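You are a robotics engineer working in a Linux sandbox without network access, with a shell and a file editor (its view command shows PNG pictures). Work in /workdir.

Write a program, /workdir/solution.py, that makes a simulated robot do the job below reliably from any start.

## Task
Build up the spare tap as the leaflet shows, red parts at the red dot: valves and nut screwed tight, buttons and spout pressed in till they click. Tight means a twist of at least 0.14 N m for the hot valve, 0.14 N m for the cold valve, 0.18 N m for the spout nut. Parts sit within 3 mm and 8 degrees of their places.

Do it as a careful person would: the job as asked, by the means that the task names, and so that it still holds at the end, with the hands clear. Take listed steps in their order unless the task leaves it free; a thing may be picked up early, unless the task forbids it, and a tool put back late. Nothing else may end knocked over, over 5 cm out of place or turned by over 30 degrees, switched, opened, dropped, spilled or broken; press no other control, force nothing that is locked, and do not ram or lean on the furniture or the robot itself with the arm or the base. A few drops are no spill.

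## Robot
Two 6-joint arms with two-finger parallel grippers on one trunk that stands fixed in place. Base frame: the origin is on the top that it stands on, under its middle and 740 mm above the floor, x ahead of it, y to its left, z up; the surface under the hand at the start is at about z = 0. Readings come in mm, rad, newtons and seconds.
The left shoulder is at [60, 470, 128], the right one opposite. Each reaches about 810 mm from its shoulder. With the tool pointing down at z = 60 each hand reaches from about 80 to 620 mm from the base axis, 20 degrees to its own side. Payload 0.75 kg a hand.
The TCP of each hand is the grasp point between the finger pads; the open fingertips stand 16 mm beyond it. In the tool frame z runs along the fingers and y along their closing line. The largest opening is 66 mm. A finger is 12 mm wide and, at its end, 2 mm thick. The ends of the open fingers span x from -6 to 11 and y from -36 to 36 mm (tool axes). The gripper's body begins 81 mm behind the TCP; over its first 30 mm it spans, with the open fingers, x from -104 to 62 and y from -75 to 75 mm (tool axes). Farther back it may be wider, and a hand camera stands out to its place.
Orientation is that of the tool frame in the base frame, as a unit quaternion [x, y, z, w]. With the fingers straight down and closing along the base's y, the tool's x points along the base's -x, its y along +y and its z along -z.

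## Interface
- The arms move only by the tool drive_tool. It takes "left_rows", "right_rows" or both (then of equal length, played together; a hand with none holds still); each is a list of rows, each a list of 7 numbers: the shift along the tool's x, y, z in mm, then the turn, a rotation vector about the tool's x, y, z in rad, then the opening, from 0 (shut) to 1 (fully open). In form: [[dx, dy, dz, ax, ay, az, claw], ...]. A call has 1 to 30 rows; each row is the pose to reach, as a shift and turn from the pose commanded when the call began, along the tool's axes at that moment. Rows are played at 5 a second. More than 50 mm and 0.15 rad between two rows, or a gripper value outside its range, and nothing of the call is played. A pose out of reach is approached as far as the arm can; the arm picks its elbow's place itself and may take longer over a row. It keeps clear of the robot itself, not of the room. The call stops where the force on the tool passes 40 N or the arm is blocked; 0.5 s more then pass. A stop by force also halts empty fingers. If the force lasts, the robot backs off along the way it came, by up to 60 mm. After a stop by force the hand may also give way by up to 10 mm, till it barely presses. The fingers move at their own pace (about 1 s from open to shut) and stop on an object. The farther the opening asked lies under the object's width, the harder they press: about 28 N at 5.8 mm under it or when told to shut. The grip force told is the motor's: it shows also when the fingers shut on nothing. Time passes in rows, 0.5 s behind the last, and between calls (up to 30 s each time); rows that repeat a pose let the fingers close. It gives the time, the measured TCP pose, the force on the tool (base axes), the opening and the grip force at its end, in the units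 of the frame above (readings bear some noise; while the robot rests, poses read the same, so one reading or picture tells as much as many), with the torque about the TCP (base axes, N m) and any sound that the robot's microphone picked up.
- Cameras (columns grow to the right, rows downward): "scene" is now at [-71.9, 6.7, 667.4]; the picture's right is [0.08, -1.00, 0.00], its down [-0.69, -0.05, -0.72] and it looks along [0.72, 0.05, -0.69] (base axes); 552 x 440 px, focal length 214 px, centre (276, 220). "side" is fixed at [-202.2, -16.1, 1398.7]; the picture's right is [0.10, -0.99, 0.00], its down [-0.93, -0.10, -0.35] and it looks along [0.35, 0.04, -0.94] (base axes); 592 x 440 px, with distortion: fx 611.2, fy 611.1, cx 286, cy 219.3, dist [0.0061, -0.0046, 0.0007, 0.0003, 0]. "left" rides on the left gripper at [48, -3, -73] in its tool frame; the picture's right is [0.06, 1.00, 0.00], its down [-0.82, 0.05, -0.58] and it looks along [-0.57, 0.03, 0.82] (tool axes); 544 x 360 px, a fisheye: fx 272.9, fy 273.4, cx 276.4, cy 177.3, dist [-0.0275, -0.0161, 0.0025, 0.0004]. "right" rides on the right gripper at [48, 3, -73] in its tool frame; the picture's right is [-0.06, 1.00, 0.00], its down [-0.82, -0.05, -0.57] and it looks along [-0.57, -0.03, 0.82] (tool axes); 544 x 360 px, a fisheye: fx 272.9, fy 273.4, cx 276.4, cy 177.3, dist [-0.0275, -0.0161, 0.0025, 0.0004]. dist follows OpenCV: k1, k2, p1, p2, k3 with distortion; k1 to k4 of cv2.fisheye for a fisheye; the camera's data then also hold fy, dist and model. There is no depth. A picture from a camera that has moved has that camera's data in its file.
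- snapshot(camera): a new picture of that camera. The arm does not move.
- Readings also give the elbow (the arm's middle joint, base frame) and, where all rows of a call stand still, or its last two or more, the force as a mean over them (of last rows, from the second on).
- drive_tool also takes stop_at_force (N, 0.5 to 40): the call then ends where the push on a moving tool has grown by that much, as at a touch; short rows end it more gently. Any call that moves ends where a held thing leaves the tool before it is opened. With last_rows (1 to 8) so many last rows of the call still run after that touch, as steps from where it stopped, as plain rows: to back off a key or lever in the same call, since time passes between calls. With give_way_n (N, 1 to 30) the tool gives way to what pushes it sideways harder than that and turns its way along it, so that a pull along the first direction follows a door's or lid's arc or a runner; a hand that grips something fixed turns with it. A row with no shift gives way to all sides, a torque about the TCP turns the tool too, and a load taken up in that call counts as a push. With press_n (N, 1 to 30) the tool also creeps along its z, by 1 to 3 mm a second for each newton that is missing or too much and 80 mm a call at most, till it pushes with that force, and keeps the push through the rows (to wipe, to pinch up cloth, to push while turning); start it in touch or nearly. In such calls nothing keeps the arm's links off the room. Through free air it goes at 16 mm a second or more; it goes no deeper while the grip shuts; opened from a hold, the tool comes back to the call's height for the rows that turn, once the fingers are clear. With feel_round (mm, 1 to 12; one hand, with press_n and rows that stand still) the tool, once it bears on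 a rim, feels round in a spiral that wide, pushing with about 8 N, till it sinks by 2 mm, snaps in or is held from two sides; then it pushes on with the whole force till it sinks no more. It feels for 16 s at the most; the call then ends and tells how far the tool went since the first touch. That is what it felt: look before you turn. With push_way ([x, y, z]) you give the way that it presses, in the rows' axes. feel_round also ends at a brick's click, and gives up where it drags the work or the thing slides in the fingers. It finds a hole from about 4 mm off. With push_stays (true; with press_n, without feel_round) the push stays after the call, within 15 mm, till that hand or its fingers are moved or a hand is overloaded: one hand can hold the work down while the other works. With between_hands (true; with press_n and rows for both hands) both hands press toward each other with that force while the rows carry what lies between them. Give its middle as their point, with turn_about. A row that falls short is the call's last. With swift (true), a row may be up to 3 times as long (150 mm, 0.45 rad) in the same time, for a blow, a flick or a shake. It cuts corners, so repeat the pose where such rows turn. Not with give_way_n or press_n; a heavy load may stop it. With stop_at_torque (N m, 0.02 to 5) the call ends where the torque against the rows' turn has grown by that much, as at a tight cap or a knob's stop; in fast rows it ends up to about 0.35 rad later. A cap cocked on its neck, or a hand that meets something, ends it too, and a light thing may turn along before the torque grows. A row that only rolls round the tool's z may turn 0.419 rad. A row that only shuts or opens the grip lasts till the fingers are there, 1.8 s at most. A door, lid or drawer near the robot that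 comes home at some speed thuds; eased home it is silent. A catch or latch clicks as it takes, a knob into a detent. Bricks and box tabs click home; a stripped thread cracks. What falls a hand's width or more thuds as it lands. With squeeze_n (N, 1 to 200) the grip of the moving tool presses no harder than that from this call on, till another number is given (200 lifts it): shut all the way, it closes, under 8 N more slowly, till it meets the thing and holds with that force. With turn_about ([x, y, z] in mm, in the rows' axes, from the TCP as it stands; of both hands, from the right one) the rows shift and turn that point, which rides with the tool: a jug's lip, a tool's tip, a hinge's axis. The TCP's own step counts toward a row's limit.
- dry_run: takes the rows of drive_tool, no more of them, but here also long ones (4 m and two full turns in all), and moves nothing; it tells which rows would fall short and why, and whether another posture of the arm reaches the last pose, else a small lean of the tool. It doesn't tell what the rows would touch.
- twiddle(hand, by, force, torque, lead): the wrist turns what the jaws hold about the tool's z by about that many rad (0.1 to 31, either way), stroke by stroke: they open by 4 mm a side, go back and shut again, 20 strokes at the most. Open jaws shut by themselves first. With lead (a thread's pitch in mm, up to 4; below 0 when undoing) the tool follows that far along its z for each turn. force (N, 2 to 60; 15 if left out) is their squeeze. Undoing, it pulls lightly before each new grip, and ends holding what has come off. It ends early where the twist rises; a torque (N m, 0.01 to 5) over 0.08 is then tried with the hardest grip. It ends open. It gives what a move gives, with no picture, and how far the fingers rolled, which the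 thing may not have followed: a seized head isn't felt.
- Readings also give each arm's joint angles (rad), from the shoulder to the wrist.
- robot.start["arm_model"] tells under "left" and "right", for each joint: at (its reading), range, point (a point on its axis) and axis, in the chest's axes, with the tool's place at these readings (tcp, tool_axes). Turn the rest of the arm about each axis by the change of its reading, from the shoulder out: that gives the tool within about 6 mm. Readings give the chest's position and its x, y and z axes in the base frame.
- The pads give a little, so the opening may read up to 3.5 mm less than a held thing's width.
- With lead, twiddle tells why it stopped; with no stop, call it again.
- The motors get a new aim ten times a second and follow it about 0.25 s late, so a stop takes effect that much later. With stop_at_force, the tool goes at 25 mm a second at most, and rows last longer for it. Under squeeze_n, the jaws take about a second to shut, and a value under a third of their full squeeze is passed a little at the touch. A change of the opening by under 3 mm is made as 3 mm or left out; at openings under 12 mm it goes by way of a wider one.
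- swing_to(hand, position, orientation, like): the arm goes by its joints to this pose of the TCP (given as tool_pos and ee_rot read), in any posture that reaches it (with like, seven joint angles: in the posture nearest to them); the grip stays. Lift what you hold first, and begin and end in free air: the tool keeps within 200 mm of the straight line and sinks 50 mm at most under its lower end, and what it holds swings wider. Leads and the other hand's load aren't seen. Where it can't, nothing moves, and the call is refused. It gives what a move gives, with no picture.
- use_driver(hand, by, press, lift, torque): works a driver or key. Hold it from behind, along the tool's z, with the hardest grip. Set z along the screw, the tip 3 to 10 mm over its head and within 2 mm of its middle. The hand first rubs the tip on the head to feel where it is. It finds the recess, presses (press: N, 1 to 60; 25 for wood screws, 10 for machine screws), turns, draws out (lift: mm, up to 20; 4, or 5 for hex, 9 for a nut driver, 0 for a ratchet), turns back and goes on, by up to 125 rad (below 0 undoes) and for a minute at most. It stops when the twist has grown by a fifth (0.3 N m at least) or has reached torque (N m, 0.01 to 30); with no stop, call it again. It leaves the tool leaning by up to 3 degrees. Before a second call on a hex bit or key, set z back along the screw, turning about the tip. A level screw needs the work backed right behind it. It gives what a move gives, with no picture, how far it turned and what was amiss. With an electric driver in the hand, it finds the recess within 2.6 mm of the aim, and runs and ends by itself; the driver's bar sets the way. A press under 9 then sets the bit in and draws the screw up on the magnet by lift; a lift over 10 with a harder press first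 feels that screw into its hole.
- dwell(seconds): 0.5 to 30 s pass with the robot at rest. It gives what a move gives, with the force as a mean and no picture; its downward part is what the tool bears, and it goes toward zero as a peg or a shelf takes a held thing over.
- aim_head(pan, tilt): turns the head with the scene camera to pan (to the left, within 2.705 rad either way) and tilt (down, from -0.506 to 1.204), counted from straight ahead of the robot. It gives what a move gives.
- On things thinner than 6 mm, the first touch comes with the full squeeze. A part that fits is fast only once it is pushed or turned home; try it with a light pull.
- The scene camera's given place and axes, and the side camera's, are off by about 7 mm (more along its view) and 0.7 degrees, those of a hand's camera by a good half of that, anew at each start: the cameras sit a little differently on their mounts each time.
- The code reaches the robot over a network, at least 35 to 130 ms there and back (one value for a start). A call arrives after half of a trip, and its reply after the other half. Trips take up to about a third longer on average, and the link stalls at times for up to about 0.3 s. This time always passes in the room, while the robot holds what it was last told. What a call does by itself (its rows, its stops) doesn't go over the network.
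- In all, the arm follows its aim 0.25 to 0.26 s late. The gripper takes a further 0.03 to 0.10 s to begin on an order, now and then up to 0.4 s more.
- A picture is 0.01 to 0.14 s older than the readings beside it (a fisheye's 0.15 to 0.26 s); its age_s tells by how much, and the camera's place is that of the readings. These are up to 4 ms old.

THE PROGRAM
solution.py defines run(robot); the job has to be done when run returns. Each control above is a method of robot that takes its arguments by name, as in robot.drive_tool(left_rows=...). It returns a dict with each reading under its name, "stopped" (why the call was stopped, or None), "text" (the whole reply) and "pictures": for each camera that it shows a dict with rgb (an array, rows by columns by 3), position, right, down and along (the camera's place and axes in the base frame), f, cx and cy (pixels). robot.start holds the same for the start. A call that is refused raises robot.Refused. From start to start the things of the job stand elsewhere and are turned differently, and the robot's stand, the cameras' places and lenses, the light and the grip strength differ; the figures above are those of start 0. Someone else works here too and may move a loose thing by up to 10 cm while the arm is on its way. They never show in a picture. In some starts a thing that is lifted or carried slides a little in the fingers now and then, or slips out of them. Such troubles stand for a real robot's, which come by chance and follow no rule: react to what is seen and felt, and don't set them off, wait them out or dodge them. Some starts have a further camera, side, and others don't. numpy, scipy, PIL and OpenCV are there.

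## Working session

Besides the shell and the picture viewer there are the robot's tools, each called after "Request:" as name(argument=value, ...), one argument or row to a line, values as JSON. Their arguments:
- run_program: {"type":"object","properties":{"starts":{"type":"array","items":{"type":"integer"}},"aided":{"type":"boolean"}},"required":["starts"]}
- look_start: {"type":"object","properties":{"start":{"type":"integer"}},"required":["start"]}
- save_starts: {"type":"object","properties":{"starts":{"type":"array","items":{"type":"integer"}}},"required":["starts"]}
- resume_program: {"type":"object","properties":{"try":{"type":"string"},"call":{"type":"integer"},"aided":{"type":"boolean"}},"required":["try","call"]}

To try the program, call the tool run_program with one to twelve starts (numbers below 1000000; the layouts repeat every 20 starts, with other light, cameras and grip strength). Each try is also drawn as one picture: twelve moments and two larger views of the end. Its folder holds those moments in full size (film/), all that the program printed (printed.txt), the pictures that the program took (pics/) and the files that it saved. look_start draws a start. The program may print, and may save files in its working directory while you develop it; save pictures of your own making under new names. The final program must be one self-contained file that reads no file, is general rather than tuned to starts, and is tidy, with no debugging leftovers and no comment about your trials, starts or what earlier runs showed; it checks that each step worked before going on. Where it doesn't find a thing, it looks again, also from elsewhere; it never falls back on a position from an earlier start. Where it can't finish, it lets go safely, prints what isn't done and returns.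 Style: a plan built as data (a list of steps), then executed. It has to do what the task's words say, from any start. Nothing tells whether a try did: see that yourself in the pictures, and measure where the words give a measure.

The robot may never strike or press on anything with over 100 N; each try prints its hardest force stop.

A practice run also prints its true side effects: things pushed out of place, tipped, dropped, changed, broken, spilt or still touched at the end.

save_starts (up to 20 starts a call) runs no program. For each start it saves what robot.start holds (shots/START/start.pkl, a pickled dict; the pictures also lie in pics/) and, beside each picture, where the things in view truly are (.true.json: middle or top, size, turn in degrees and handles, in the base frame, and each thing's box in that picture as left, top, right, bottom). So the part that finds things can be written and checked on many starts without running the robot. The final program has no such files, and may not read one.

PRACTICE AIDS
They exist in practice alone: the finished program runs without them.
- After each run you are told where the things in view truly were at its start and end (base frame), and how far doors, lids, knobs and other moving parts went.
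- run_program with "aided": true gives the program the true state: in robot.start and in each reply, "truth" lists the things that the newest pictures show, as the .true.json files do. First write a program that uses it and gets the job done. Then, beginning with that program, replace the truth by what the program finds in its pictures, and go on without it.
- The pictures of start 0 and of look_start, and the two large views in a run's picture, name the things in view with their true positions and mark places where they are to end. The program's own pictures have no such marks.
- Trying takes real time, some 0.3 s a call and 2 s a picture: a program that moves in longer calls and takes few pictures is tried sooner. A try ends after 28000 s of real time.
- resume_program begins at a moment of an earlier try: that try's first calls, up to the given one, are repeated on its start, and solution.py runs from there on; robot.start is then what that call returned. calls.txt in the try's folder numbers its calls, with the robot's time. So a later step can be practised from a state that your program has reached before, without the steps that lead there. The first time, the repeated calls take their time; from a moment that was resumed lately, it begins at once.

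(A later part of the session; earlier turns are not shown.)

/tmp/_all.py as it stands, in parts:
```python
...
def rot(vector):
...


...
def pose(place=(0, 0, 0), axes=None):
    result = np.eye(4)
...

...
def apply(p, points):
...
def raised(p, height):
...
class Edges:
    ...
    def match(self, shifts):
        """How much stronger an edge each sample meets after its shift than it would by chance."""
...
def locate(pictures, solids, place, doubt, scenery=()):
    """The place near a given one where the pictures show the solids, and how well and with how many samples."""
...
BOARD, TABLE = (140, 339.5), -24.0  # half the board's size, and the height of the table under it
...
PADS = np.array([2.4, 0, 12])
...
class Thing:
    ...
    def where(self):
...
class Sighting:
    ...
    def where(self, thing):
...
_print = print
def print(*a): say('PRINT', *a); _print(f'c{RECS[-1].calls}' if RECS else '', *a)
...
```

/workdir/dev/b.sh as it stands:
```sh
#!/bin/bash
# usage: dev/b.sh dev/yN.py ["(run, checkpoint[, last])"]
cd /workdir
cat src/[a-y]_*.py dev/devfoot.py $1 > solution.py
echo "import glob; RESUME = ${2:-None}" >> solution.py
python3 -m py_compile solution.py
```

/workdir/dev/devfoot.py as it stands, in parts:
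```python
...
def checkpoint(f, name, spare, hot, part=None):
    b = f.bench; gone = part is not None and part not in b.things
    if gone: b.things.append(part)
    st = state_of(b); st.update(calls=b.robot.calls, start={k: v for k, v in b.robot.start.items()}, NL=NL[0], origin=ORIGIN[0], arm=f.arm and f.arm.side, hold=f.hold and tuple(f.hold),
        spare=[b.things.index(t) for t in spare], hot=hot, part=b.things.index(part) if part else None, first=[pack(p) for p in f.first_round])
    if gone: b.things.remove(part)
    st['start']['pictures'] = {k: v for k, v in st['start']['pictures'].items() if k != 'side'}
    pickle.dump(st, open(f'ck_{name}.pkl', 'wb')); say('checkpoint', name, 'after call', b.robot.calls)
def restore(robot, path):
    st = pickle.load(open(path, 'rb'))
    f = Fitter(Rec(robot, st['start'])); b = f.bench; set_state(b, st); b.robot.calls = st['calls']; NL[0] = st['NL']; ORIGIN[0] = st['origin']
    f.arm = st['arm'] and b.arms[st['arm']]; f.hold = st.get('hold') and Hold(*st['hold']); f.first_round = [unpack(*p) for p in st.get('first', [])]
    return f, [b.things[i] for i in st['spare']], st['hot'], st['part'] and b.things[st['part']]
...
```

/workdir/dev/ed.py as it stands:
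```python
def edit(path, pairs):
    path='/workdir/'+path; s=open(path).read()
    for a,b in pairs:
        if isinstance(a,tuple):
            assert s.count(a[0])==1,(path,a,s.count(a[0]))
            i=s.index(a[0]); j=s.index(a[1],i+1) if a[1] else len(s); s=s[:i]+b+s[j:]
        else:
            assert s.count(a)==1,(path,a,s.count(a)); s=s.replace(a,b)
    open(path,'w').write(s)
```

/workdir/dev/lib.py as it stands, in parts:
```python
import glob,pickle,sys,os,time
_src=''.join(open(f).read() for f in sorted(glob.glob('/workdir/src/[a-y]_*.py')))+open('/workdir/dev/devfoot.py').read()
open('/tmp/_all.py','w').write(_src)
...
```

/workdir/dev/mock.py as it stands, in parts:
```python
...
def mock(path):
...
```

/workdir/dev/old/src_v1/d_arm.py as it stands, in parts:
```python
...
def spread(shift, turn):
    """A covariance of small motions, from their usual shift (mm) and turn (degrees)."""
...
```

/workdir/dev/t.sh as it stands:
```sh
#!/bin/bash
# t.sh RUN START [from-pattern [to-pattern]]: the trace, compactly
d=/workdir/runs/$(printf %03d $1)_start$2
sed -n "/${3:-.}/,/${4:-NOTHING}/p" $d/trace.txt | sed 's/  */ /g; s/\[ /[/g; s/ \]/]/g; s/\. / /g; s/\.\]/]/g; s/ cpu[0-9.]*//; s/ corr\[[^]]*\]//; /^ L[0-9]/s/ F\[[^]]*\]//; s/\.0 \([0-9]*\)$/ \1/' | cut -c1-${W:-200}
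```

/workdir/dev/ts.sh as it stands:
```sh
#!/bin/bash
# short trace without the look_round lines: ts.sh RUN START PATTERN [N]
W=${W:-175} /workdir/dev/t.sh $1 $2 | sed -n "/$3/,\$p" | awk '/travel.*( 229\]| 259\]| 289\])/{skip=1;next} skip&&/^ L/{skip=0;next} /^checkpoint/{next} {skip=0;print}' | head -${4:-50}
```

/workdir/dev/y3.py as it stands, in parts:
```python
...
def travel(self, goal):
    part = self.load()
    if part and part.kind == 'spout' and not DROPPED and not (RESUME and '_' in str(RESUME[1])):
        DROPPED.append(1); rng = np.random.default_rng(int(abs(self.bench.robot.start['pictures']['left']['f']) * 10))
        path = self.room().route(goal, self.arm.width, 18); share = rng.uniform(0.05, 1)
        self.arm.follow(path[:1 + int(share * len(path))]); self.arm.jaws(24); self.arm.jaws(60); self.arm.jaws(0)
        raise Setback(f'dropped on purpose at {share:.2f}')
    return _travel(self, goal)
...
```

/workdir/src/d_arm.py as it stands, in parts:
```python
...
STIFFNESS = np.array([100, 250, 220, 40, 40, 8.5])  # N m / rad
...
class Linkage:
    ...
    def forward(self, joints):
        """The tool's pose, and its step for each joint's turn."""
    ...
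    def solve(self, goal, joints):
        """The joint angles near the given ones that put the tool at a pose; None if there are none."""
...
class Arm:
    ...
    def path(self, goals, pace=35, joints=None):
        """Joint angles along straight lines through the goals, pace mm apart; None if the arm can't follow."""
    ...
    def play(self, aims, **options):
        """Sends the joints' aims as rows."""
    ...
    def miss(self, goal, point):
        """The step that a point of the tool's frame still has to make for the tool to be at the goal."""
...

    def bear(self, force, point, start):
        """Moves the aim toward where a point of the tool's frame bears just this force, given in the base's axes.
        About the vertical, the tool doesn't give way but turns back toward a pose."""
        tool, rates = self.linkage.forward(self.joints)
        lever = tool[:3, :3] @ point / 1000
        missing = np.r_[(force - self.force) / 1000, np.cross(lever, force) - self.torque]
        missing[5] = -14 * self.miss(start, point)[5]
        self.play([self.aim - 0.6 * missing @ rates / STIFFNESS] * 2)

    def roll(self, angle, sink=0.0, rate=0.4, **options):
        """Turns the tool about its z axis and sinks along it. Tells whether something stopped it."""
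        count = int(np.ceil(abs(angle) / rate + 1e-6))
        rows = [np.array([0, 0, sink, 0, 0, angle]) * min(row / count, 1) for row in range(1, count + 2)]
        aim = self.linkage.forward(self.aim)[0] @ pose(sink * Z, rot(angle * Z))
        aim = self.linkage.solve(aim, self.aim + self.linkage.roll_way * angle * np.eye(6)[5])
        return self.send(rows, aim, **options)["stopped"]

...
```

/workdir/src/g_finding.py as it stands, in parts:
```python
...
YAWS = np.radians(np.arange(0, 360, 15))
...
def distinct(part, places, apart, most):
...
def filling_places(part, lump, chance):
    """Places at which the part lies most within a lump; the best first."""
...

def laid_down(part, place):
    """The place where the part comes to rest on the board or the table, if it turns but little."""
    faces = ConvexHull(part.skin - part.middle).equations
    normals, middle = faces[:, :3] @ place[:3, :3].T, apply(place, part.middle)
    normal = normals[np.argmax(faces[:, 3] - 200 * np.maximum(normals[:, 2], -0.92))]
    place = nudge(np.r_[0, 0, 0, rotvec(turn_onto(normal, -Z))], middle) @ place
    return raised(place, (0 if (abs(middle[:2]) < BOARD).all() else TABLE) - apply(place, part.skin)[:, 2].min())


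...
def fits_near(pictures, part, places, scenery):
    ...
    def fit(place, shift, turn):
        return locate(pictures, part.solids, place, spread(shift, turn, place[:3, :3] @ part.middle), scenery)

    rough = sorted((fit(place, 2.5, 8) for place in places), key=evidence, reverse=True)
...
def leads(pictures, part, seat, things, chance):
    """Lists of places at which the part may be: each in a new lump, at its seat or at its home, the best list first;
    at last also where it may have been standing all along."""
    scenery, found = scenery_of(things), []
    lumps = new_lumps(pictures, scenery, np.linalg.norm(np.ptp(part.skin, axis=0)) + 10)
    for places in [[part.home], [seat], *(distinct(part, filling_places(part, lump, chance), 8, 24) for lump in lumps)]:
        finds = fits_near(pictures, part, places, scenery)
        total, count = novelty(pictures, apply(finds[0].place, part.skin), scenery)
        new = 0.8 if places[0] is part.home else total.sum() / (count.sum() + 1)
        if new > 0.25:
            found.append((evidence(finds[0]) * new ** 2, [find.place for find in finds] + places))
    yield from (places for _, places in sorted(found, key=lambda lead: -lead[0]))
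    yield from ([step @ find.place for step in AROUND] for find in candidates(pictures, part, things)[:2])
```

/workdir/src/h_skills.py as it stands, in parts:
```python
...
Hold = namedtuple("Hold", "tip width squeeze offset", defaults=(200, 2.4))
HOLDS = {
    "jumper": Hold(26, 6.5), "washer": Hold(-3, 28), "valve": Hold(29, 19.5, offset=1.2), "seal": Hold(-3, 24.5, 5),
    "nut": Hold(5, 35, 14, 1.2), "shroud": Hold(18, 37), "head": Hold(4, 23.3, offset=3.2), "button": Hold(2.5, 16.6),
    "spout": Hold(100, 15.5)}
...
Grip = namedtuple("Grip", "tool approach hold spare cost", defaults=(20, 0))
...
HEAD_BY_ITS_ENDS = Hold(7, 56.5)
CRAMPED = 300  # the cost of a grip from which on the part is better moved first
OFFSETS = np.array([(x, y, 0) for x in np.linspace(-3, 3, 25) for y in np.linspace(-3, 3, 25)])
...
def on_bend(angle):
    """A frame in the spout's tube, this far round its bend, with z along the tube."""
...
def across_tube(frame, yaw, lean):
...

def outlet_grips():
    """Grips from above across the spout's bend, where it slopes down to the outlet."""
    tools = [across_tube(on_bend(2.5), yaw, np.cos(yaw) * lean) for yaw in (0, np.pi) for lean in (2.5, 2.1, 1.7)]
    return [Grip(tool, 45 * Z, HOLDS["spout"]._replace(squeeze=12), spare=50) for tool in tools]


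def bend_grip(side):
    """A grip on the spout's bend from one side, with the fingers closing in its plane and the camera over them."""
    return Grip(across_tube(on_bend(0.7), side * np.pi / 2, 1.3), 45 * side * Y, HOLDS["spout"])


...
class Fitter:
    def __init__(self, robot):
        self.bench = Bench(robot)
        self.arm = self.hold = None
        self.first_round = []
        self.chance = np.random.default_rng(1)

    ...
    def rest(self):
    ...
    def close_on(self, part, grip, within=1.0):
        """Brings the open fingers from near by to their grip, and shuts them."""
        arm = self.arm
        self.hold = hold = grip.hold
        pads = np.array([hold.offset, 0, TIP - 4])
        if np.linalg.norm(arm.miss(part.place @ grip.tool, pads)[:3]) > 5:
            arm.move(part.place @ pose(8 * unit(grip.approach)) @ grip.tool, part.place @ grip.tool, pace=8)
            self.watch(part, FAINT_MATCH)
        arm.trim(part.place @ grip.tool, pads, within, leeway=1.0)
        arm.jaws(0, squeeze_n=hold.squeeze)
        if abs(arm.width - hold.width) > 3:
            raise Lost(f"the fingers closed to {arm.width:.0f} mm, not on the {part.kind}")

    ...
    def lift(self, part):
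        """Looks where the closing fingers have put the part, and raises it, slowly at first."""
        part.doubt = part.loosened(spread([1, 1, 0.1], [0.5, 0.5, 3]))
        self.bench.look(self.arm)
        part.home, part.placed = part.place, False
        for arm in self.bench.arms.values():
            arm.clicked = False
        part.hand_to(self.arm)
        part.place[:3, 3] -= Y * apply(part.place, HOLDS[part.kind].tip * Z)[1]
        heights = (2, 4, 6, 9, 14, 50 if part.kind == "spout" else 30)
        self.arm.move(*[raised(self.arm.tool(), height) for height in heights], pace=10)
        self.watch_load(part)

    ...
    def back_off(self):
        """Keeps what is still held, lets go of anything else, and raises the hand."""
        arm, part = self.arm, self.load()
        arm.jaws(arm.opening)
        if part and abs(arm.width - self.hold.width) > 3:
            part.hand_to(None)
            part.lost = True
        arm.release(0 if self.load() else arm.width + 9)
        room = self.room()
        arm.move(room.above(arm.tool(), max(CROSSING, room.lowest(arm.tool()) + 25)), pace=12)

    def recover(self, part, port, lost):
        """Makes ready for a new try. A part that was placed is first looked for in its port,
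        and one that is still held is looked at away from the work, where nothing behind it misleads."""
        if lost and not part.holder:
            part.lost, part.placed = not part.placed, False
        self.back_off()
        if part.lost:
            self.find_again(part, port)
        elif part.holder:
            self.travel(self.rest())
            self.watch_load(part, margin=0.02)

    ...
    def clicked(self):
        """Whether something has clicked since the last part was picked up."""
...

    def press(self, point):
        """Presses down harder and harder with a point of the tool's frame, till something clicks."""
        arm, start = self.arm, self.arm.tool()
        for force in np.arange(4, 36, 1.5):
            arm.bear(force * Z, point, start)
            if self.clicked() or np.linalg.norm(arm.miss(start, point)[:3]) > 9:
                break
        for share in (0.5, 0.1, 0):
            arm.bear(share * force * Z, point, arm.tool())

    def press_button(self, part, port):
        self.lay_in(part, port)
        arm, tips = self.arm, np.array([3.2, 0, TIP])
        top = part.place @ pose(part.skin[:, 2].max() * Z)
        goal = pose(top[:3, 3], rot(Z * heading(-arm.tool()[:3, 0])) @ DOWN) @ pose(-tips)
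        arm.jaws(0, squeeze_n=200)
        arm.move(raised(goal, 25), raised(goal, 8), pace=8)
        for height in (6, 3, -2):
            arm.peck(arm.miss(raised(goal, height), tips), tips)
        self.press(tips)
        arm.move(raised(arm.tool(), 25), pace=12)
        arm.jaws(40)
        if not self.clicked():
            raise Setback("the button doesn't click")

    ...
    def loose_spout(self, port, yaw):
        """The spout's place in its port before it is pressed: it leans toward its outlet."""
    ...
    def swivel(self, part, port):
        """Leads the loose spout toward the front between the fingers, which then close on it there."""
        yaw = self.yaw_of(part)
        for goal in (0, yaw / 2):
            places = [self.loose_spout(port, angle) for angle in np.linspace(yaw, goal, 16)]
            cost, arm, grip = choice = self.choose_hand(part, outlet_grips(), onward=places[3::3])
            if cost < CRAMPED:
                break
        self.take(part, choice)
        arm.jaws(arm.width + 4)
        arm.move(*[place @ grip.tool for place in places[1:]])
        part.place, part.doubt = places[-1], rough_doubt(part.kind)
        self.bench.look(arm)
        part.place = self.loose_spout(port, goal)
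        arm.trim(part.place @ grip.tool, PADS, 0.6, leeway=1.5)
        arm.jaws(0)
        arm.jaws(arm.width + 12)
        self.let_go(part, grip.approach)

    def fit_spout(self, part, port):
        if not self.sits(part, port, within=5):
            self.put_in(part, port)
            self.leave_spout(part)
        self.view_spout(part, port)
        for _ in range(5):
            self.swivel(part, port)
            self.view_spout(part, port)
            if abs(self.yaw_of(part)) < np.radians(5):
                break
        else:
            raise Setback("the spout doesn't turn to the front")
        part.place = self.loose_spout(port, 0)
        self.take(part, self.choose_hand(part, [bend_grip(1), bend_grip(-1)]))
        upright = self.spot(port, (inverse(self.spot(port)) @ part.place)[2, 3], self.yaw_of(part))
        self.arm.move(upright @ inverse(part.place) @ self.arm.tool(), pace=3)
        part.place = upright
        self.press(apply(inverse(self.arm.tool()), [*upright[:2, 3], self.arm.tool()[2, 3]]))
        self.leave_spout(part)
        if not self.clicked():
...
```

```bash
cd /workdir && W=150 dev/ts.sh 68 88 "STEP 13" 140 | awk '/bear/{n++; if(n%5!=1) next} {print}' | sed '/STEP 14/,$d' | sed -n '9,64p'; W=150 dev/ts.sh 68 60 "STEP 3" 26 | tail -18
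```

```text
 L173 l c611 m0.28 | button m0.34/53 at[-59.9 245 -0.2] tilt[0.1 -0.2] yaw-1 true[-59 245 0.3] -90 0
 L174 l c613 m0.27 | button m0.34/53 at[-59.7 244.9 29.2] tilt[0.7 -1.1] yaw-1 hand[3.2 -0 18.8] true[-59 245 29.3] -90 0
 travel l c614 to[10.7 71.2 150.3] yaw-76 miss[-0 -1.3 -5.1] elbow0.63
 L175 l c615 m0.22 | button m0.24/52 at[10.1 75.4 136.8] tilt[-0.1 -0] yaw-15 hand[3.2 -0 18.8] true[10 76 136.3] -105 1
 L176 l c617 m0.24 | button m0.23/52 at[10.4 73.7 122.7] tilt[0.3 -0.2] yaw-16 hand[3.2 -0 18.9] true[11 74 122.3] -105 1
 peck c618 step[-0.1 0.1 -11.2] -> [10.3 74.5 112.9] F[3.4 -6.4 2.4]
 L177 l c619 m0.25 | button m0.26/52 at[10.2 74.6 112.8] tilt[-0.1 0] yaw-15 hand[3.3 -0 19] true[10 75 113.3] -105 2
 L178 l c622 m0.22 | button m0.21/59 at[10.1 74.4 112.1] tilt[0.2 -0.4] yaw-15 true[10 75 113.3] -105 0
 jaws 0 -> 0.0 grip 25.9
 peck c626 step[-1.3 -0.9 -0.4] -> [10.5 74.2 130.3] F[2.7 -6 1.3]
 peck c627 step[-0.4 0.1 -3.7] -> [9.4 74.7 125.5] F[4.7 -6.7 1.8]
 peck c628 step[0.7 -0.4 -3.9] -> [10 73.5 124.6] F[3.8 -6.8 3.1]
 bear 4 F[2.5 -5 2.4] T[1.2 0.4 0.1] at[12.5 69.4 125] w0.0
 jaws 40 -> 39.9 grip 0.1
PRINT red button pressed in: the button doesn't click
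 jaws 40.0 -> 39.9 grip 0.0
 jaws 0 -> 0.0 grip 22.4
 peck c644 step[0 0.2 -0.5] -> [9.8 74.2 130.5] F[1.7 -2.6 -0.1]
 peck c645 step[0.3 0 -3.9] -> [10.2 74.4 125.1] F[4.2 -6.6 1.7]
 peck c646 step[-0.1 -0.1 -3.5] -> [10.5 73.8 124.9] F[4.3 -6.1 2.9]
 bear 4 F[0 -0.5 3.6] T[1.5 0.6 0.1] at[11.7 72.5 125.1] w0.0
 bear 1 F[-0.1 -0.4 1.4] T[-0.4 -0.2 -0.1] at[17.4 65.7 125.4] w0.0
 jaws 40 -> 39.9 grip 0.0
PRINT red button pressed in: the button doesn't click
 jaws 40.0 -> 39.9 grip 0.1
 jaws 0 -> 0.0 grip 25.6
 peck c664 step[-0.7 -0.3 -0.9] -> [10.9 74.8 128.6] F[4.1 -7.6 2]
 peck c665 step[-0.8 -0.5 -1.9] -> [10.8 74.3 127.9] F[3.2 -8.3 2.1]
 peck c666 step[-0.7 0 -6.3] -> [9.4 74.3 124.7] F[4.9 -7.1 3.8]
 bear 8 F[-3.5 5.5 0.1] T[-0.6 -0.3 0.2] at[12.4 69.1 125.2] w0.0
 bear 16 F[-2.8 4.4 12.8] T[0.5 0.2 -0.3] at[11.9 69.8 124.8] w0.0
 [679 drive_tool] heard: snap
 bear 11 F[-2.6 4.4 12.7] T[0.2 0 -0.1] at[12 69.7 123.8] w0.0
 jaws 40 -> 39.9 grip 0.0
 L59 l c147 m0.30 | washer m0.32/142 at[-90.3 100.1 10] tilt[-0.1 0.1] yaw-0 true[-90 100 9.9] -90 0
 L60 l c149 m0.28 | washer m0.37/141 at[-90.3 100.5 36.9] tilt[-0.1 0.1] yaw0 hand[3.1 0.1 13.8] true[-90 100 36.9] -90 0
 travel l c150 to[12.2 72.9 98.8] yaw-45 miss[1.1 -0.6 2.1] elbow1.20
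 L61 l c151 m0.31 | washer m0.30/141 at[9.3 75.9 83] tilt[-0.2 0.1] yaw15 hand[3 0.1 13.7] true[9 76 82.9] -75 1
 L62 l c153 m0.31 | washer m0.30/141 at[9.4 75 69.7] tilt[-0.1 0.2] yaw15 hand[3 0.1 13.6] true[9 75 69.9] -75 1
 trim None c155 miss[0.6 0.2 0.3]
 L63 l c156 m0.30 | washer m0.27/141 at[9.6 75 61.6] tilt[-0.2 -0] yaw15 hand[3 0 13.7] true[10 75 61.9] -75 1
PRINT washer onto the hot port: something is in the left hand's way
 jaws 0.0 -> 27.8 grip 33.3
 travel l c173 to[-118.3 362.4 215.2] yaw-40 miss[0.9 2.8 -3.1] elbow2.05
 L64 l c174 m0.27 | washer m0.39/141 at[-121 361.1 204.5] tilt[-1.1 1.1] yaw20 hand[3 0.1 13.8] true[-123 360 203.9] -70 1
 travel l c175 to[12.2 72.7 98.8] yaw-45 miss[1.3 -2 0.7] elbow1.18
 L65 l c176 m0.31 | washer m0.31/141 at[9.3 77.1 84.8] tilt[0.1 -0.2] yaw15 hand[3 0.1 13.8] true[9 77 84.9] -75 1
 L66 l c178 m0.30 | washer m0.28/141 at[10.6 75.1 71.5] tilt[-0.1 0.5] yaw15 hand[3 0.1 13.8] true[11 75 71.9] -75 1
 trim None c179 miss[0.3 0.9 0.5]
 L67 l c180 m0.30 | washer m0.28/141 at[9.6 74.1 61.3] tilt[-0.1 0.1] yaw15 hand[2.9 0 13.9] true[10 74 61.9] -75 1
 trim None c182 miss[0.2 0.3 0.7]
 L68 l c183 m0.30 | washer m0.29/140 at[9.9 74.8 61.2] tilt[-0.3 0.1] yaw15 hand[2.9 0 13.9] true[10 75 60.9] -75 1
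```

```bash
cd /workdir && cat > dev/bd.py <<'E'
import glob,re,sys,numpy as np
res={}
for d in sorted(sum([glob.glob(f'/workdir/runs/0{r}_*') for r in sys.argv[1:]],[])):
    cur=[];step=None;last=None
    for l in open(d+'/trace.txt'):
        if l.startswith('STEP'): step=int(l.split()[1])
        m=re.match(r'\s+bear (\d+) F\[(.*?)\].* at\[(.*?)\]',l)
        if m: cur.append((int(m[1]),np.array(m[2].split(),float),np.array(m[3].split(),float)))
        elif cur and 'heard' not in l:
            c=cur[:-3] or cur; P=np.array([x[2] for x in c]); res.setdefault(step==14,[]).append(f'{np.linalg.norm((P-P[0])[:,:2],axis=1).max():.1f}/{c[-1][0]}/{np.hypot(*c[-1][1][:2]):.0f}'); cur=[]
for k,v in res.items(): print('spout' if k else 'button','drift/asked/side:',*v)
E
python3 dev/bd.py 66 67 68; python3 dev/cl.py 68 60 155-168 | cut -c1-120
```

```text
button drift/asked/side: 1.0/16/4 1.2/20/2 1.4/22/3 1.1/22/2 0.7/16/1 1.0/13/2 0.6/18/0 0.8/22/6 0.3/16/2 4.7/16/1 0.8/16/2 1.2/18/3 2.0/20/1 0.5/16/2 0.7/18/4 0.7/19/1 0.5/22/2 0.4/13/3 0.7/19/5 1.6/24/1 3.8/16/2 1.3/18/4 3.5/16/3 1.0/22/2 0.6/13/4 2.4/18/0 1.0/19/2 1.1/14/2 2.6/13/1 1.2/14/3 0.6/20/6 0.9/16/1 2.0/16/2 0.5/18/1 0.5/24/0 0.7/14/2 0.9/14/1 0.8/16/3 0.4/14/1 0.8/19/3 0.9/22/1 0.8/24/1 0.6/16/1 0.7/14/0 0.6/20/1 2.9/6/1 8.0/8/3 0.9/22/3
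spout drift/asked/side: 3.1/13/0 4.2/19/7 4.1/16/6 1.5/13/3 1.1/18/3 3.2/14/5 1.9/13/1 0.8/12/5 1.9/19/6 1.3/20/2 2.4/18/2 2.0/16/0 1.4/12/4 2.7/13/3 1.3/16/4
155 l 7 az-0.001 [326.7, 58.9, 100.0] q 0.248 w 27.8 33.1 F [-2.6, 2.0, -1.0] T [-0.07, 0.0, -0.02]  
157 l 7 az-0.000 [327.9, 58.8, 100.9] q 0.248 w 27.8 33.3 F [-2.8, 4.1, -0.2] T [-0.1, -0.05, 0.02]  
158 l 7 az-0.001 [327.3, 57.8, 100.9] q 0.251 w 27.8 32.8 F [-2.0, 3.7, -0.7] T [-0.07, -0.05, 0.03]  
159 l 7 az0.001 [327.9, 58.7, 100.3] q 0.246 w 27.8 33.4 F [-2.2, 3.3, 0.2] T [-0.09, -0.08, 0.0]  
160 l 7 az-0.000 [327.9, 58.7, 101.3] q 0.246 w 27.8 33.0 F [-2.4, 3.6, -1.0] T [-0.08, -0.08, 0.02]  
161 l 7 az-0.000 [328.3, 59.1, 100.0] q 0.246 w 27.8 33.3 F [-2.6, 3.5, -0.4] T [-0.05, -0.05, -0.01]  
162 l 7 az-0.000 [326.4, 58.9, 100.0] q 0.251 w 27.8 32.8 F [-1.4, 3.2, -0.1] T [-0.08, -0.05, 0.01]  
163 l 7 az0.001 [326.0, 60.2, 101.1] q 0.246 w 27.8 33.4 F [-2.1, 3.3, -0.1] T [-0.08, -0.06, 0.01]  
164 l 7 az-0.000 [327.0, 59.8, 100.1] q 0.246 w 27.8 32.8 F [-3.2, 2.7, 0.2] T [-0.03, -0.05, -0.01]  
165 l 7 az-0.000 [328.5, 59.4, 100.1] q 0.243 w 27.8 32.8 F [-2.7, 4.3, -0.3] T [-0.05, -0.08, -0.02]  
166 l 7 az-0.000 [327.5, 59.9, 100.6] q 0.248 w 27.8 32.9 F [-2.0, 3.4, -0.9] T [-0.05, -0.03, 0.01]  
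167 l 7 az0.001 [326.0, 57.6, 100.9] q 0.253 w 27.8 33.3 F [-2.5, 4.3, -1.0] T [-0.05, -0.05, -0.02]  
168 l 7 az-0.000 [327.1, 58.3, 100.4] q 0.246 w 27.8 33.2 F [-2.4, 4.1, 0.2] T [-0.05, -0.06, -0.01]  
```

```bash
cd /workdir && export OMP_NUM_THREADS=1 OPENBLAS_NUM_THREADS=1 && python3 - <<'E'
import sys; sys.path.insert(0,'dev')
from ed import edit
edit('src/d_arm.py',[
(('    def bear(self','    def roll(self'),
'''    def bear(self, force, point, start, give):
        """Moves the aim toward where a point of the tool's frame bears just this force, given in the base's axes.
        In those of the six ways in which the tool isn't to give, it goes back toward a pose instead."""
        tool, rates = self.linkage.forward(self.joints)
        lever = tool[:3, :3] @ point / 1000
        missing = give * np.r_[(force - self.force) / 1000, np.cross(lever, force) - self.torque]
        back = np.linalg.solve(self.rates(point), (1 - give) * self.miss(start, point))
        self.play([self.aim - 0.6 * missing @ rates / STIFFNESS + 0.35 * back] * 2)

''')])
edit('src/g_finding.py',[
('''    return raised(place, (0 if (abs(middle[:2]) < BOARD).all() else TABLE) - apply(place, part.skin)[:, 2].min())
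''','''    return raised(place, ground(middle) - apply(place, part.skin)[:, 2].min())
'''),
('''def laid_down(part, place):''','''def ground(points):
    return np.where((abs(points[..., :2]) < BOARD).all(-1), 0, TABLE)


def laid_down(part, place):'''),
('''        return locate(pictures, part.solids, place, spread(shift, turn, place[:3, :3] @ part.middle), scenery)
''','''        find = locate(pictures, part.solids, place, spread(shift, turn, place[:3, :3] @ part.middle), scenery)
        skin = apply(find.place, part.skin)
        return find if (skin[:, 2] > ground(skin) - 8).mean() > 0.9 else find._replace(match=0.0)
'''),
('''    for places in [[part.home], [seat], *(distinct(part, filling_places(part, lump, chance), 8, 24) for lump in lumps)]:
''','''    homes, seats = ([place @ pose(axes=rot(yaw * Z)) for yaw in YAWS] for place in (part.home, seat))
    for rank, places in enumerate([homes, seats, *(filling_places(part, lump, chance) for lump in lumps)]):
        places = distinct(part, places, 8, 24)
'''),
('new = 0.8 if places[0] is part.home else total.sum() / (count.sum() + 1)','new = total.sum() / (count.sum() + 1) if rank else 0.8'),
])
edit('src/h_skills.py',[
('self.arm = self.hold = None','self.arm = self.grip = None'),
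('''        arm = self.arm
        self.hold = hold = grip.hold
''','''        arm, hold, self.grip = self.arm, grip.hold, grip
'''),
('self.hold.width','self.grip.hold.width'),
('Y * apply(part.place, HOLDS[part.kind].tip * Z)[1]','Y * apply(part.place @ self.grip.tool, PADS)[1]'),
('''        if lost and not part.holder:
''','''        if not part.holder and (lost or not part.placed):
'''),
(('    def press(self, point):','    def press_button'),
'''    def press(self, point, give):
        """Presses down harder and harder with a point of the tool's frame, till something clicks."""
        arm, start = self.arm, self.arm.tool()
        for force in np.arange(4, 36, 1.5):
            arm.bear(force * Z, point, start, give)
            if self.clicked() or np.linalg.norm(arm.miss(start, point)[:3]) > 9:
                break
        for share in (0.5, 0.1, 0):
            arm.bear(share * force * Z, point, arm.tool(), give)

'''),
('self.press(tips)','self.press(tips, ONLY_DOWN)'),
('self.arm.tool()[2, 3]]))','self.arm.tool()[2, 3]]), ALL_BUT_YAW)'),
('CRAMPED = 300','ONLY_DOWN, ALL_BUT_YAW = np.eye(6)[2], 1 - np.eye(6)[5]  # the ways in which a pressing hand gives\nCRAMPED = 300'),
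])
edit('dev/devfoot.py',[("hold=f.hold and tuple(f.hold)","grip=f.grip and (f.grip.tool, f.grip.approach, tuple(f.grip.hold))"),
("f.hold = st.get('hold') and Hold(*st['hold'])","f.grip = st.get('grip') and Grip(*st['grip'][:2], Hold(*st['grip'][2]))")])
edit('dev/mock.py',[("f.hold.width","(f.grip.hold.width if f.grip else 0)")])
E
cd dev; python3 mock.py 31; (ONLY=14 python3 sl.py 68_72 68_60 68_88 68_83 > /tmp/a.txt 2>&1 & ONLY=14 python3 sl.py 68_85 68_61 68_62 68_131 > /tmp/b.txt 2>&1; wait); cat /tmp/a.txt /tmp/b.txt; W=160 ./ts.sh 68 60 dropped 300 | grep -v "travel\|^ L" | tail -14; W=160 ./ts.sh 68 131 dropped 300 | grep -v "travel\|^ L" | head -12
```

```text
0l 0r 2r 2l 0l 0r 2l 4l 66r 0l 2l 5r 0r 0l 38r 40l 137l ok
Still running in the background as job /tmp/bash_jobs.1000/cf923bfed077 (pid 8175).
```

```bash
cat /tmp/bash_jobs.1000/cf923bfed077/stdout /tmp/bash_jobs.1000/cf923bfed077/stderr | cut -c1-170
```

```text
0l 0r 2r 2l 0l 0r 2l 4l 66r 0l 2l 5r 0r 0l 38r 40l 137l ok
68_72 14_1 spout [-34.  45. 138.] -134.0 5 | 341/269 92/54 85/77 56/51 91s
68_60 14_3 spout [ -5.  64. 140.] -166.0 7 | 339/276 173/108 180/165 193/182 95s
68_60 14_4 spout [ 43.  49. 128.] 145.0 2 | 1/1 52s
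68_60 14_7 spout [ 57.  37. 128.] 129.0 2 | 1/1 53s
68_88 14_4 spout [-267.  316.  -14.] -176.0 90 | 423/351 657/615 693/627 430/419 89s
68_83 14_3 spout [ 4. 12. 29.] -108.0 50 | 17/15 277/228 140/132 216/205 122s
68_85 14_2 spout [-44.  43. 141.] -128.0 9 | 347/272 187/177 212/202 95s
68_85 14_3 spout [-46.  36. 143.] -130.0 9 | 290/267 86/77 73/67 99s
68_61 14_1 spout [-13.  73. 135.] -162.0 15 | 290/284 205/95 137/66 46/42 98s
68_61 14_2 spout [ 29.  56. 128.] 162.0 3 | 7/6 52s
68_62 14_2 spout [-9. 95. 39.] 4.0 102 | 2/2 44s
68_131 14_1 spout [ 26.  66. 141.] 167.0 8 | 10/10 322/267 113/111 77/70 101s
68_131 14_4 spout [-3. 81. 21.] 139.0 70 | 3/3 59s
 File "solution.py", line 2102, in carry_out
 return step.skill(fitter, part, port)
 
 File "solution.py", line 2052, in fit_spout
 self.swivel(part, port)
 
 File "solution.py", line 2035, in swivel
 self.take(part, choice)
 
 File "solution.py", line 1683, in take
 raise Lost(f"no hand gets at the {part.kind}")
<run_path>.Lost: no hand gets at the spout

PRINT wall 3398 758
PRINT spout pressed in: dropped on purpose at 0.88
 jaws 0.0 -> 0.0 grip 19.1
 inspect True spout at[9.9 22.3 44] tilt3 m0.14/598 true(array([26., 66., 141]), 167.0, 8)
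 choose_hand 56 right lean20 spare20 own0
 trim None c679 miss[-0.7 0.1 -0.5]
 jaws 0 -> 15.9 grip 23.9
PRINT spout pressed in: the right arm can't reach that far
 jaws 0.0 -> 15.9 grip 24.5
 peck c693 step[-0.9 -0.5 -7.8] -> [10.3 -0.3 66.5] F[3.4 6.6 0.7]
 peck c694 step[-0.1 0.4 -10.5] -> [10 0.3 59] F[3.2 6.1 1.1]
 peck c695 step[0.3 -0.4 -1.2] -> [10.3 0.7 58.7] F[3.7 6.8 2.9]
 peck c697 step[0.6 -0.1 -0.8] -> [9.7 -0.2 59] F[2 5.2 1.2]
```

```bash
cd /workdir && export OMP_NUM_THREADS=1 OPENBLAS_NUM_THREADS=1 && python3 - <<'E'
import sys; sys.path.insert(0,'dev')
from ed import edit
edit('src/h_skills.py',[
(('def outlet_grips():','def bend_grip(side):'),
'''def swivel_grips():
    """Grips from above across the spout's bend, best where it slopes down to the outlet."""
    ways = product(((2.5, 2.5), (2.5, 2.1), (2.5, 1.7), (1.4, 1.4), (1.4, 1.9)), (0, np.pi))
    return [Grip(across_tube(on_bend(angle), yaw, np.cos(yaw) * lean), 45 * Z, HOLDS["spout"]._replace(squeeze=12),
                 spare=50, cost=150 * (2.5 - angle)) for (angle, lean), yaw in ways]


'''),
('outlet_grips()','swivel_grips()'),
('for goal in (0, yaw / 2):','for goal in (0, 0.5 * yaw, 0.75 * yaw):'),
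])
edit('dev/y3.py',[("np.random.default_rng(int(abs(self.bench.robot.start['pictures']['left']['f']) * 10))","np.random.default_rng(int(self.bench.robot.start['pictures']['left']['rgb'].sum()))"),('uniform(0.05, 1)','uniform(0, 0.72)')])
E
cd dev; cat > m7.py <<'E'
from mock import *
for run in sys.argv[1:]:
  for yaw in (-60,75,120,180,-141):
    f,spare,hot=mock(glob.glob(f'/workdir/runs/{run}*')[0]+'/ck_14.pkl'); lib.LOG.clear(); spare[0].place=f.loose_spout(0,np.radians(yaw))
    try: f.travel(f.rest()); f.fit_spout(spare[0],0); r='ok'
    except Setback as e: r=e
    lib._print(run[-2:],yaw, r, *[l.split()[1]+l.split()[2][0] for l in lib.LOG if 'choose' in l],end='; ')
E
python3 m7.py 066_start50 066_start12 066_start46; cd ..; dev/b.sh dev/y3.py
```

```text
50 -60 ok 76l 137l; 50 75 ok 39r 137r; 50 120 ok 107r 137r; 50 180 no hand gets at the spout infl infl infl; 50 -141 no hand gets at the spout infl infl infl; 12 -60 ok 71l 137l; 12 75 ok 22r 137r; 12 120 ok 22r 137r; 12 180 no hand gets at the spout infl infl infl; 12 -141 ok infl 234r 71l 137l; 46 -60 ok 73l 137l; 46 75 ok 25r 137r; 46 120 ok 34r 137r; 46 180 no hand gets at the spout infl infl infl; 46 -141 no hand gets at the spout infl infl infl; 
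```

```bash
cd /workdir && export OMP_NUM_THREADS=1 OPENBLAS_NUM_THREADS=1 && python3 - <<'E'
import sys; sys.path.insert(0,'dev')
from ed import edit
edit('src/h_skills.py',[
(('    ways = product(((2.5, 2.5)','def bend_grip(side):'),
'''    ways = [*product([2.5], [0, np.pi], [2.5, 2.1, 1.7]), *product([1.4], YAWS[[0, 2, 10, 12, 14, 22]], [1.4, 1.8])]
    hold = HOLDS["spout"]._replace(squeeze=12)
    return [Grip(across_tube(on_bend(angle), yaw, np.sign(np.cos(yaw)) * lean), 45 * Z, hold, 50, 150 * (2.5 - angle))
            for angle, yaw, lean in ways]


''')])
E
cd dev; python3 m7.py 066_start50 066_start12 066_start46; cd ..; dev/b.sh dev/y3.py
```

```text
50 -60 ok 76l 137l; 50 75 ok 39r 137r; 50 120 ok 107r 137r; 50 180 ok infl infl 247r infl 237r 39r 137r; 50 -141 ok infl 279l 76l 137l; 12 -60 ok 71l 137l; 12 75 ok 22r 137r; 12 120 ok 22r 137r; 12 180 ok infl 247r 22r 137r; 12 -141 ok infl 231l 71l 137l; 46 -60 ok 73l 137l; 46 75 ok 25r 137r; 46 120 ok 34r 137r; 46 180 ok infl 247r 25r 137r; 46 -141 ok infl 242l 73l 137l; 
```

Request:
run_program(
  starts=[108,123,64,65,66,67,130,134],
  aided=true,
)

```text
start 108: the simulator could not run this start; take another

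start 123: the simulator could not run this start; take another

start 64: the simulator could not run this start; take another

start 65: the program ran to its end; ended at 2003 s after 899 calls; force stops 0; side effects: none; picture: runs/069_start65/film.png
truly, at the start (base frame, mm): valve jumper middle [173.0, 140.0, 42.0], turned -90.0 degrees; fibre washer middle [173.0, 80.0, 35.0], turned -90.0 degrees; valve shroud middle [318.0, 145.0, 41.0], turned -90.0 degrees; cross head middle [288.0, 240.0, 33.0], turned -110.0 degrees; valve jumper middle [173.0, -180.0, 42.0], turned -90.0 degrees; fibre washer middle [173.0, -120.0, 35.0], turned -90.0 degrees; valve shroud middle [318.0, -185.0, 41.0], turned -90.0 degrees; cross head middle [288.0, -280.0, 33.0], turned -70.0 degrees; spout seal middle [173.0, 15.0, 36.0], turned -90.0 degrees; hot valve middle [248.0, 155.0, 60.0], turned -90.0 degrees; index button middle [203.0, 225.0, 30.0], turned -90.0 degrees; cold valve middle [248.0, -195.0, 60.0], turned -90.0 degrees; index button middle [203.0, -265.0, 30.0], turned -90.0 degrees; spout nut middle [173.0, -55.0, 33.0], turned -90.0 degrees; swan neck spout middle [375.0, -205.0, 117.0], turned -180.0 degrees; mixer body middle [300.0, -20.0, 56.0], turned -90.0 degrees
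truly, at the end (base frame, mm): valve jumper middle [271.0, 55.0, 78.0], turned -64.0 degrees; fibre washer middle [273.0, 55.0, 81.0], turned -54.0 degrees; valve shroud middle [271.0, 55.0, 99.0], turned -120.0 degrees; cross head middle [272.0, 55.0, 125.0], turned -88.0 degrees; valve jumper middle [274.0, -96.0, 78.0], turned -104.0 degrees; fibre washer middle [274.0, -95.0, 81.0], turned -90.0 degrees; valve shroud middle [273.0, -96.0, 99.0], turned 136.0 degrees; cross head middle [274.0, -95.0, 125.0], turned 1.0 degrees; spout seal middle [273.0, -20.0, 88.0], turned -105.0 degrees; hot valve middle [272.0, 55.0, 106.0], turned -99.0 degrees; index button middle [272.0, 55.0, 141.0], turned -114.0 degrees; cold valve middle [274.0, -95.0, 106.0], turned -70.0 degrees; index button middle [274.0, -95.0, 141.0], turned -105.0 degrees; spout nut middle [273.0, -20.0, 84.0], turned 164.0 degrees; swan neck spout middle [217.0, -22.0, 153.0], turned -88.0 degrees; mixer leaflet middle [531.0, 225.0, 133.0], turned -90.0 degrees
c37 jumper into the hot port: the jumper isn't where it was
c594 spout pressed in: dropped on purpose at 0.43
c623 spout pressed in: the spout isn't where it was
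c650 spout pressed in: no hand gets at the spout
c678 spout pressed in: no hand gets at the spout
c716 spout pressed in: the fingers closed to 0 mm, not on the spout
c749 spout pressed in: the spout isn't where it was
c899 done 272 looks
c899 wall 5612 cpu 960

start 66: the program ran to its end; ended at 1524 s after 760 calls; force stops 0; side effects: none; picture: runs/069_start66/film.png
truly, at the start (base frame, mm): valve jumper middle [223.0, 140.0, 42.0], turned -90.0 degrees; fibre washer middle [223.0, 80.0, 35.0], turned -90.0 degrees; valve shroud middle [368.0, 145.0, 41.0], turned -90.0 degrees; cross head middle [338.0, 240.0, 33.0], turned -110.0 degrees; valve jumper middle [223.0, -180.0, 42.0], turned -90.0 degrees; fibre washer middle [223.0, -120.0, 35.0], turned -90.0 degrees; valve shroud middle [368.0, -185.0, 41.0], turned -90.0 degrees; cross head middle [338.0, -280.0, 33.0], turned -70.0 degrees; spout seal middle [223.0, 15.0, 36.0], turned -90.0 degrees; hot valve middle [298.0, 155.0, 60.0], turned -90.0 degrees; index button middle [253.0, 225.0, 30.0], turned -90.0 degrees; cold valve middle [298.0, -195.0, 60.0], turned -90.0 degrees; index button middle [253.0, -265.0, 30.0], turned -90.0 degrees; spout nut middle [223.0, -55.0, 33.0], turned -90.0 degrees; swan neck spout middle [425.0, -205.0, 117.0], turned -180.0 degrees; mixer body middle [350.0, -20.0, 56.0], turned -90.0 degrees
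truly, at the end (base frame, mm): valve jumper middle [324.0, 55.0, 78.0], turned -98.0 degrees; fibre washer middle [322.0, 55.0, 81.0], turned -75.0 degrees; valve shroud middle [323.0, 55.0, 99.0], turned -134.0 degrees; cross head middle [323.0, 54.0, 125.0], turned -90.0 degrees; valve jumper middle [323.0, -96.0, 78.0], turned -92.0 degrees; fibre washer middle [323.0, -95.0, 81.0], turned -104.0 degrees; valve shroud middle [324.0, -95.0, 99.0], turned -150.0 degrees; cross head middle [324.0, -96.0, 125.0], turned -8.0 degrees; spout seal middle [324.0, -20.0, 88.0], turned -104.0 degrees; hot valve middle [323.0, 55.0, 106.0], turned -104.0 degrees; index button middle [323.0, 55.0, 141.0], turned -105.0 degrees; cold valve middle [323.0, -95.0, 106.0], turned -75.0 degrees; index button middle [323.0, -95.0, 141.0], turned -75.0 degrees; spout nut middle [323.0, -20.0, 84.0], turned -142.0 degrees; swan neck spout middle [267.0, -16.0, 153.0], turned -95.0 degrees; mixer body middle [350.0, -20.0, 56.0], turned -90.0 degrees
c581 spout pressed in: dropped on purpose at 0.45
c646 spout pressed in: the fingers closed to 0 mm, not on the spout
c653 spout pressed in: the spout isn't where it was
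c760 done 208 looks
c760 wall 4421 cpu 497

start 67: the program ran to its end; ended at 1387 s after 764 calls; force stops 0; side effects: mx spout is still touched; picture: runs/069_start67/film.png
truly, at the start (base frame, mm): valve jumper middle [223.0, 140.0, 42.0], turned -90.0 degrees; fibre washer middle [223.0, 80.0, 35.0], turned -90.0 degrees; valve shroud middle [368.0, 145.0, 41.0], turned -90.0 degrees; cross head middle [338.0, 240.0, 33.0], turned -110.0 degrees; valve jumper middle [223.0, -180.0, 42.0], turned -90.0 degrees; fibre washer middle [223.0, -120.0, 35.0], turned -90.0 degrees; valve shroud middle [368.0, -185.0, 41.0], turned -90.0 degrees; cross head middle [338.0, -280.0, 33.0], turned -70.0 degrees; spout seal middle [223.0, 15.0, 36.0], turned -90.0 degrees; hot valve middle [298.0, 155.0, 60.0], turned -90.0 degrees; index button middle [253.0, 225.0, 30.0], turned -90.0 degrees; cold valve middle [298.0, -195.0, 60.0], turned -90.0 degrees; index button middle [253.0, -265.0, 30.0], turned -90.0 degrees; spout nut middle [223.0, -55.0, 33.0], turned -90.0 degrees; swan neck spout middle [425.0, -205.0, 117.0], turned -180.0 degrees; mixer body middle [350.0, -20.0, 56.0], turned -90.0 degrees
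truly, at the end (base frame, mm): valve jumper middle [324.0, 55.0, 78.0], turned -91.0 degrees; fibre washer middle [324.0, 55.0, 81.0], turned -92.0 degrees; valve shroud middle [324.0, 55.0, 99.0], turned -120.0 degrees; cross head middle [323.0, 55.0, 125.0], turned -89.0 degrees; valve jumper middle [324.0, -95.0, 78.0], turned -106.0 degrees; fibre washer middle [323.0, -95.0, 81.0], turned -105.0 degrees; valve shroud middle [321.0, -95.0, 99.0], turned -121.0 degrees; cross head middle [322.0, -95.0, 125.0], turned -23.0 degrees; spout seal middle [323.0, -20.0, 88.0], turned -106.0 degrees; hot valve middle [324.0, 55.0, 106.0], turned -142.0 degrees; index button middle [324.0, 55.0, 141.0], turned -105.0 degrees; cold valve middle [322.0, -95.0, 106.0], turned -73.0 degrees; index button middle [322.0, -95.0, 141.0], turned 151.0 degrees; spout nut middle [323.0, -20.0, 84.0], turned 92.0 degrees; swan neck spout middle [185.0, -291.0, 212.0], turned -11.0 degrees; mixer body middle [350.0, -20.0, 56.0], turned -90.0 degrees
c696 spout pressed in: dropped on purpose at 0.37
c734 spout pressed in: the spout doesn't show in the fingers
c740 spout pressed in: the spout doesn't show in the fingers
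c746 spout pressed in: the spout doesn't show in the fingers
c752 spout pressed in: the spout doesn't show in the fingers
c758 spout pressed in: the spout doesn't show in the fingers
c764 spout pressed in: the spout doesn't show in the fingers
c764 ", line 2263, in recover
    count[0] += 1; checkpoint(f, f'{n}_{count[0]}', spare, hot, p); _rec(self, p, port, lost)
                                                                    
  File "solution.py", line 1802, in recover
    self.watch_load(part, margin=0.02)
    
  File "solution.py", line 1547, in watch_load
    raise Lost(f"the {part.kind} doesn't show in the fingers")
<run_path>.Lost: the spout doesn't show in the fingers

c764 wall 4394 cpu 376

start 130: the program ran to its end; ended at 1512 s after 783 calls; force stops 0; side effects: none; picture: runs/069_start130/film.png
truly, at the start (base frame, mm): valve jumper middle [273.0, 140.0, 42.0], turned -90.0 degrees; fibre washer middle [273.0, 80.0, 35.0], turned -90.0 degrees; valve shroud middle [418.0, 145.0, 41.0], turned -90.0 degrees; cross head middle [388.0, 240.0, 33.0], turned -110.0 degrees; valve jumper middle [273.0, -180.0, 42.0], turned -90.0 degrees; fibre washer middle [273.0, -120.0, 35.0], turned -90.0 degrees; valve shroud middle [418.0, -185.0, 41.0], turned -90.0 degrees; cross head middle [388.0, -280.0, 33.0], turned -70.0 degrees; spout seal middle [273.0, 15.0, 36.0], turned -90.0 degrees; hot valve middle [348.0, 155.0, 60.0], turned -90.0 degrees; index button middle [303.0, 225.0, 30.0], turned -90.0 degrees; cold valve middle [348.0, -195.0, 60.0], turned -90.0 degrees; index button middle [303.0, -265.0, 30.0], turned -90.0 degrees; spout nut middle [273.0, -55.0, 33.0], turned -90.0 degrees; swan neck spout middle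 [475.0, -205.0, 117.0], turned -180.0 degrees; mixer body middle [400.0, -20.0, 56.0], turned -90.0 degrees
truly, at the end (base frame, mm): valve jumper middle [373.0, 53.0, 78.0], turned -92.0 degrees; fibre washer middle [373.0, 54.0, 81.0], turned -75.0 degrees; valve shroud middle [373.0, 54.0, 99.0], turned -105.0 degrees; cross head middle [373.0, 55.0, 125.0], turned -58.0 degrees; valve jumper middle [373.0, -95.0, 78.0], turned -90.0 degrees; fibre washer middle [372.0, -96.0, 81.0], turned -114.0 degrees; valve shroud middle [373.0, -96.0, 99.0], turned 45.0 degrees; cross head middle [373.0, -96.0, 125.0], turned 0.0 degrees; spout seal middle [373.0, -21.0, 88.0], turned -106.0 degrees; hot valve middle [373.0, 54.0, 106.0], turned -104.0 degrees; index button middle [373.0, 54.0, 141.0], turned -120.0 degrees; cold valve middle [373.0, -96.0, 106.0], turned -75.0 degrees; index button middle [373.0, -96.0, 141.0], turned -75.0 degrees; spout nut middle [373.0, -21.0, 84.0], turned 99.0 degrees; swan neck spout middle [317.0, -19.0, 153.0], turned -92.0 degrees; mixer body middle [399.0, -21.0, 56.0], turned -90.0 degrees
c647 spout pressed in: dropped on purpose at 0.68
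c678 spout pressed in: the spout isn't where it was
c783 done 206 looks
c783 wall 4632 cpu 480

start 134: the program ran to its end; ended at 2333 s after 952 calls; force stops 0; side effects: none; picture: runs/069_start134/film.png
truly, at the start (base frame, mm): valve jumper middle [273.0, 190.0, 42.0], turned -90.0 degrees; fibre washer middle [273.0, 130.0, 35.0], turned -90.0 degrees; valve shroud middle [418.0, 195.0, 41.0], turned -90.0 degrees; cross head middle [388.0, 290.0, 33.0], turned -110.0 degrees; valve jumper middle [273.0, -130.0, 42.0], turned -90.0 degrees; fibre washer middle [273.0, -70.0, 35.0], turned -90.0 degrees; valve shroud middle [418.0, -135.0, 41.0], turned -90.0 degrees; cross head middle [388.0, -230.0, 33.0], turned -70.0 degrees; spout seal middle [273.0, 65.0, 36.0], turned -90.0 degrees; hot valve middle [348.0, 205.0, 60.0], turned -90.0 degrees; index button middle [303.0, 275.0, 30.0], turned -90.0 degrees; cold valve middle [348.0, -145.0, 60.0], turned -90.0 degrees; index button middle [303.0, -215.0, 30.0], turned -90.0 degrees; spout nut middle [273.0, -5.0, 33.0], turned -90.0 degrees; swan neck spout middle [475.0, -155.0, 117.0], turned -180.0 degrees; mixer body middle [399.0, 30.0, 56.0], turned -90.0 degrees
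truly, at the end (base frame, mm): valve jumper middle [373.0, 104.0, 78.0], turned -75.0 degrees; fibre washer middle [372.0, 105.0, 81.0], turned -75.0 degrees; valve shroud middle [373.0, 106.0, 99.0], turned -60.0 degrees; cross head middle [373.0, 105.0, 125.0], turned -89.0 degrees; valve jumper middle [372.0, -44.0, 78.0], turned -81.0 degrees; fibre washer middle [373.0, -45.0, 81.0], turned -106.0 degrees; valve shroud middle [371.0, -44.0, 99.0], turned 47.0 degrees; cross head middle [372.0, -45.0, 125.0], turned 0.0 degrees; spout seal middle [372.0, 30.0, 88.0], turned -74.0 degrees; hot valve middle [373.0, 105.0, 106.0], turned -105.0 degrees; index button middle [373.0, 105.0, 141.0], turned -74.0 degrees; cold valve middle [373.0, -45.0, 106.0], turned -75.0 degrees; index button middle [373.0, -45.0, 141.0], turned -89.0 degrees; spout nut middle [373.0, 30.0, 84.0], turned 171.0 degrees; swan neck spout middle [462.0, -26.0, 56.0], turned -122.0 degrees; mixer body middle [399.0, 30.0, 56.0], turned -90.0 degrees
c70 jumper into the cold port: the right arm stopped: stopped in row 9 (right hand): the held thing left the tool; the commanded pose is now the measured one
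c573 red button pressed in: the left arm stopped: stopped in row 4 (left hand): the held thing left the tool; the commanded pose is now the measured one
c663 spout pressed in: dropped on purpose at 0.42
c720 spout pressed in: no sight of the spout
c767 spout pressed in: no sight of the spout
c814 spout pressed in: no sight of the spout
c858 spout pressed in: the left arm stopped: stopped in row 10 (left hand): the held thing left the tool; the commanded pose is now the measured one
c910 spout pressed in: no sight of the spout
c952 spout pressed in: no sight of the spout
c952 
  File "solution.py", line 2263, in recover
    count[0] += 1; checkpoint(f, f'{n}_{count[0]}', spare, hot, p); _rec(self, p, port, lost)
                                                                    
  File "solution.py", line 1799, in recover
    self.find_again(part, port)
    
  File "solution.py", line 1651, in find_again
    raise Lost(f"no sight of the {part.kind}")
<run_path>.Lost: no sight of the spout

c952 wall 5502 cpu 1191
```

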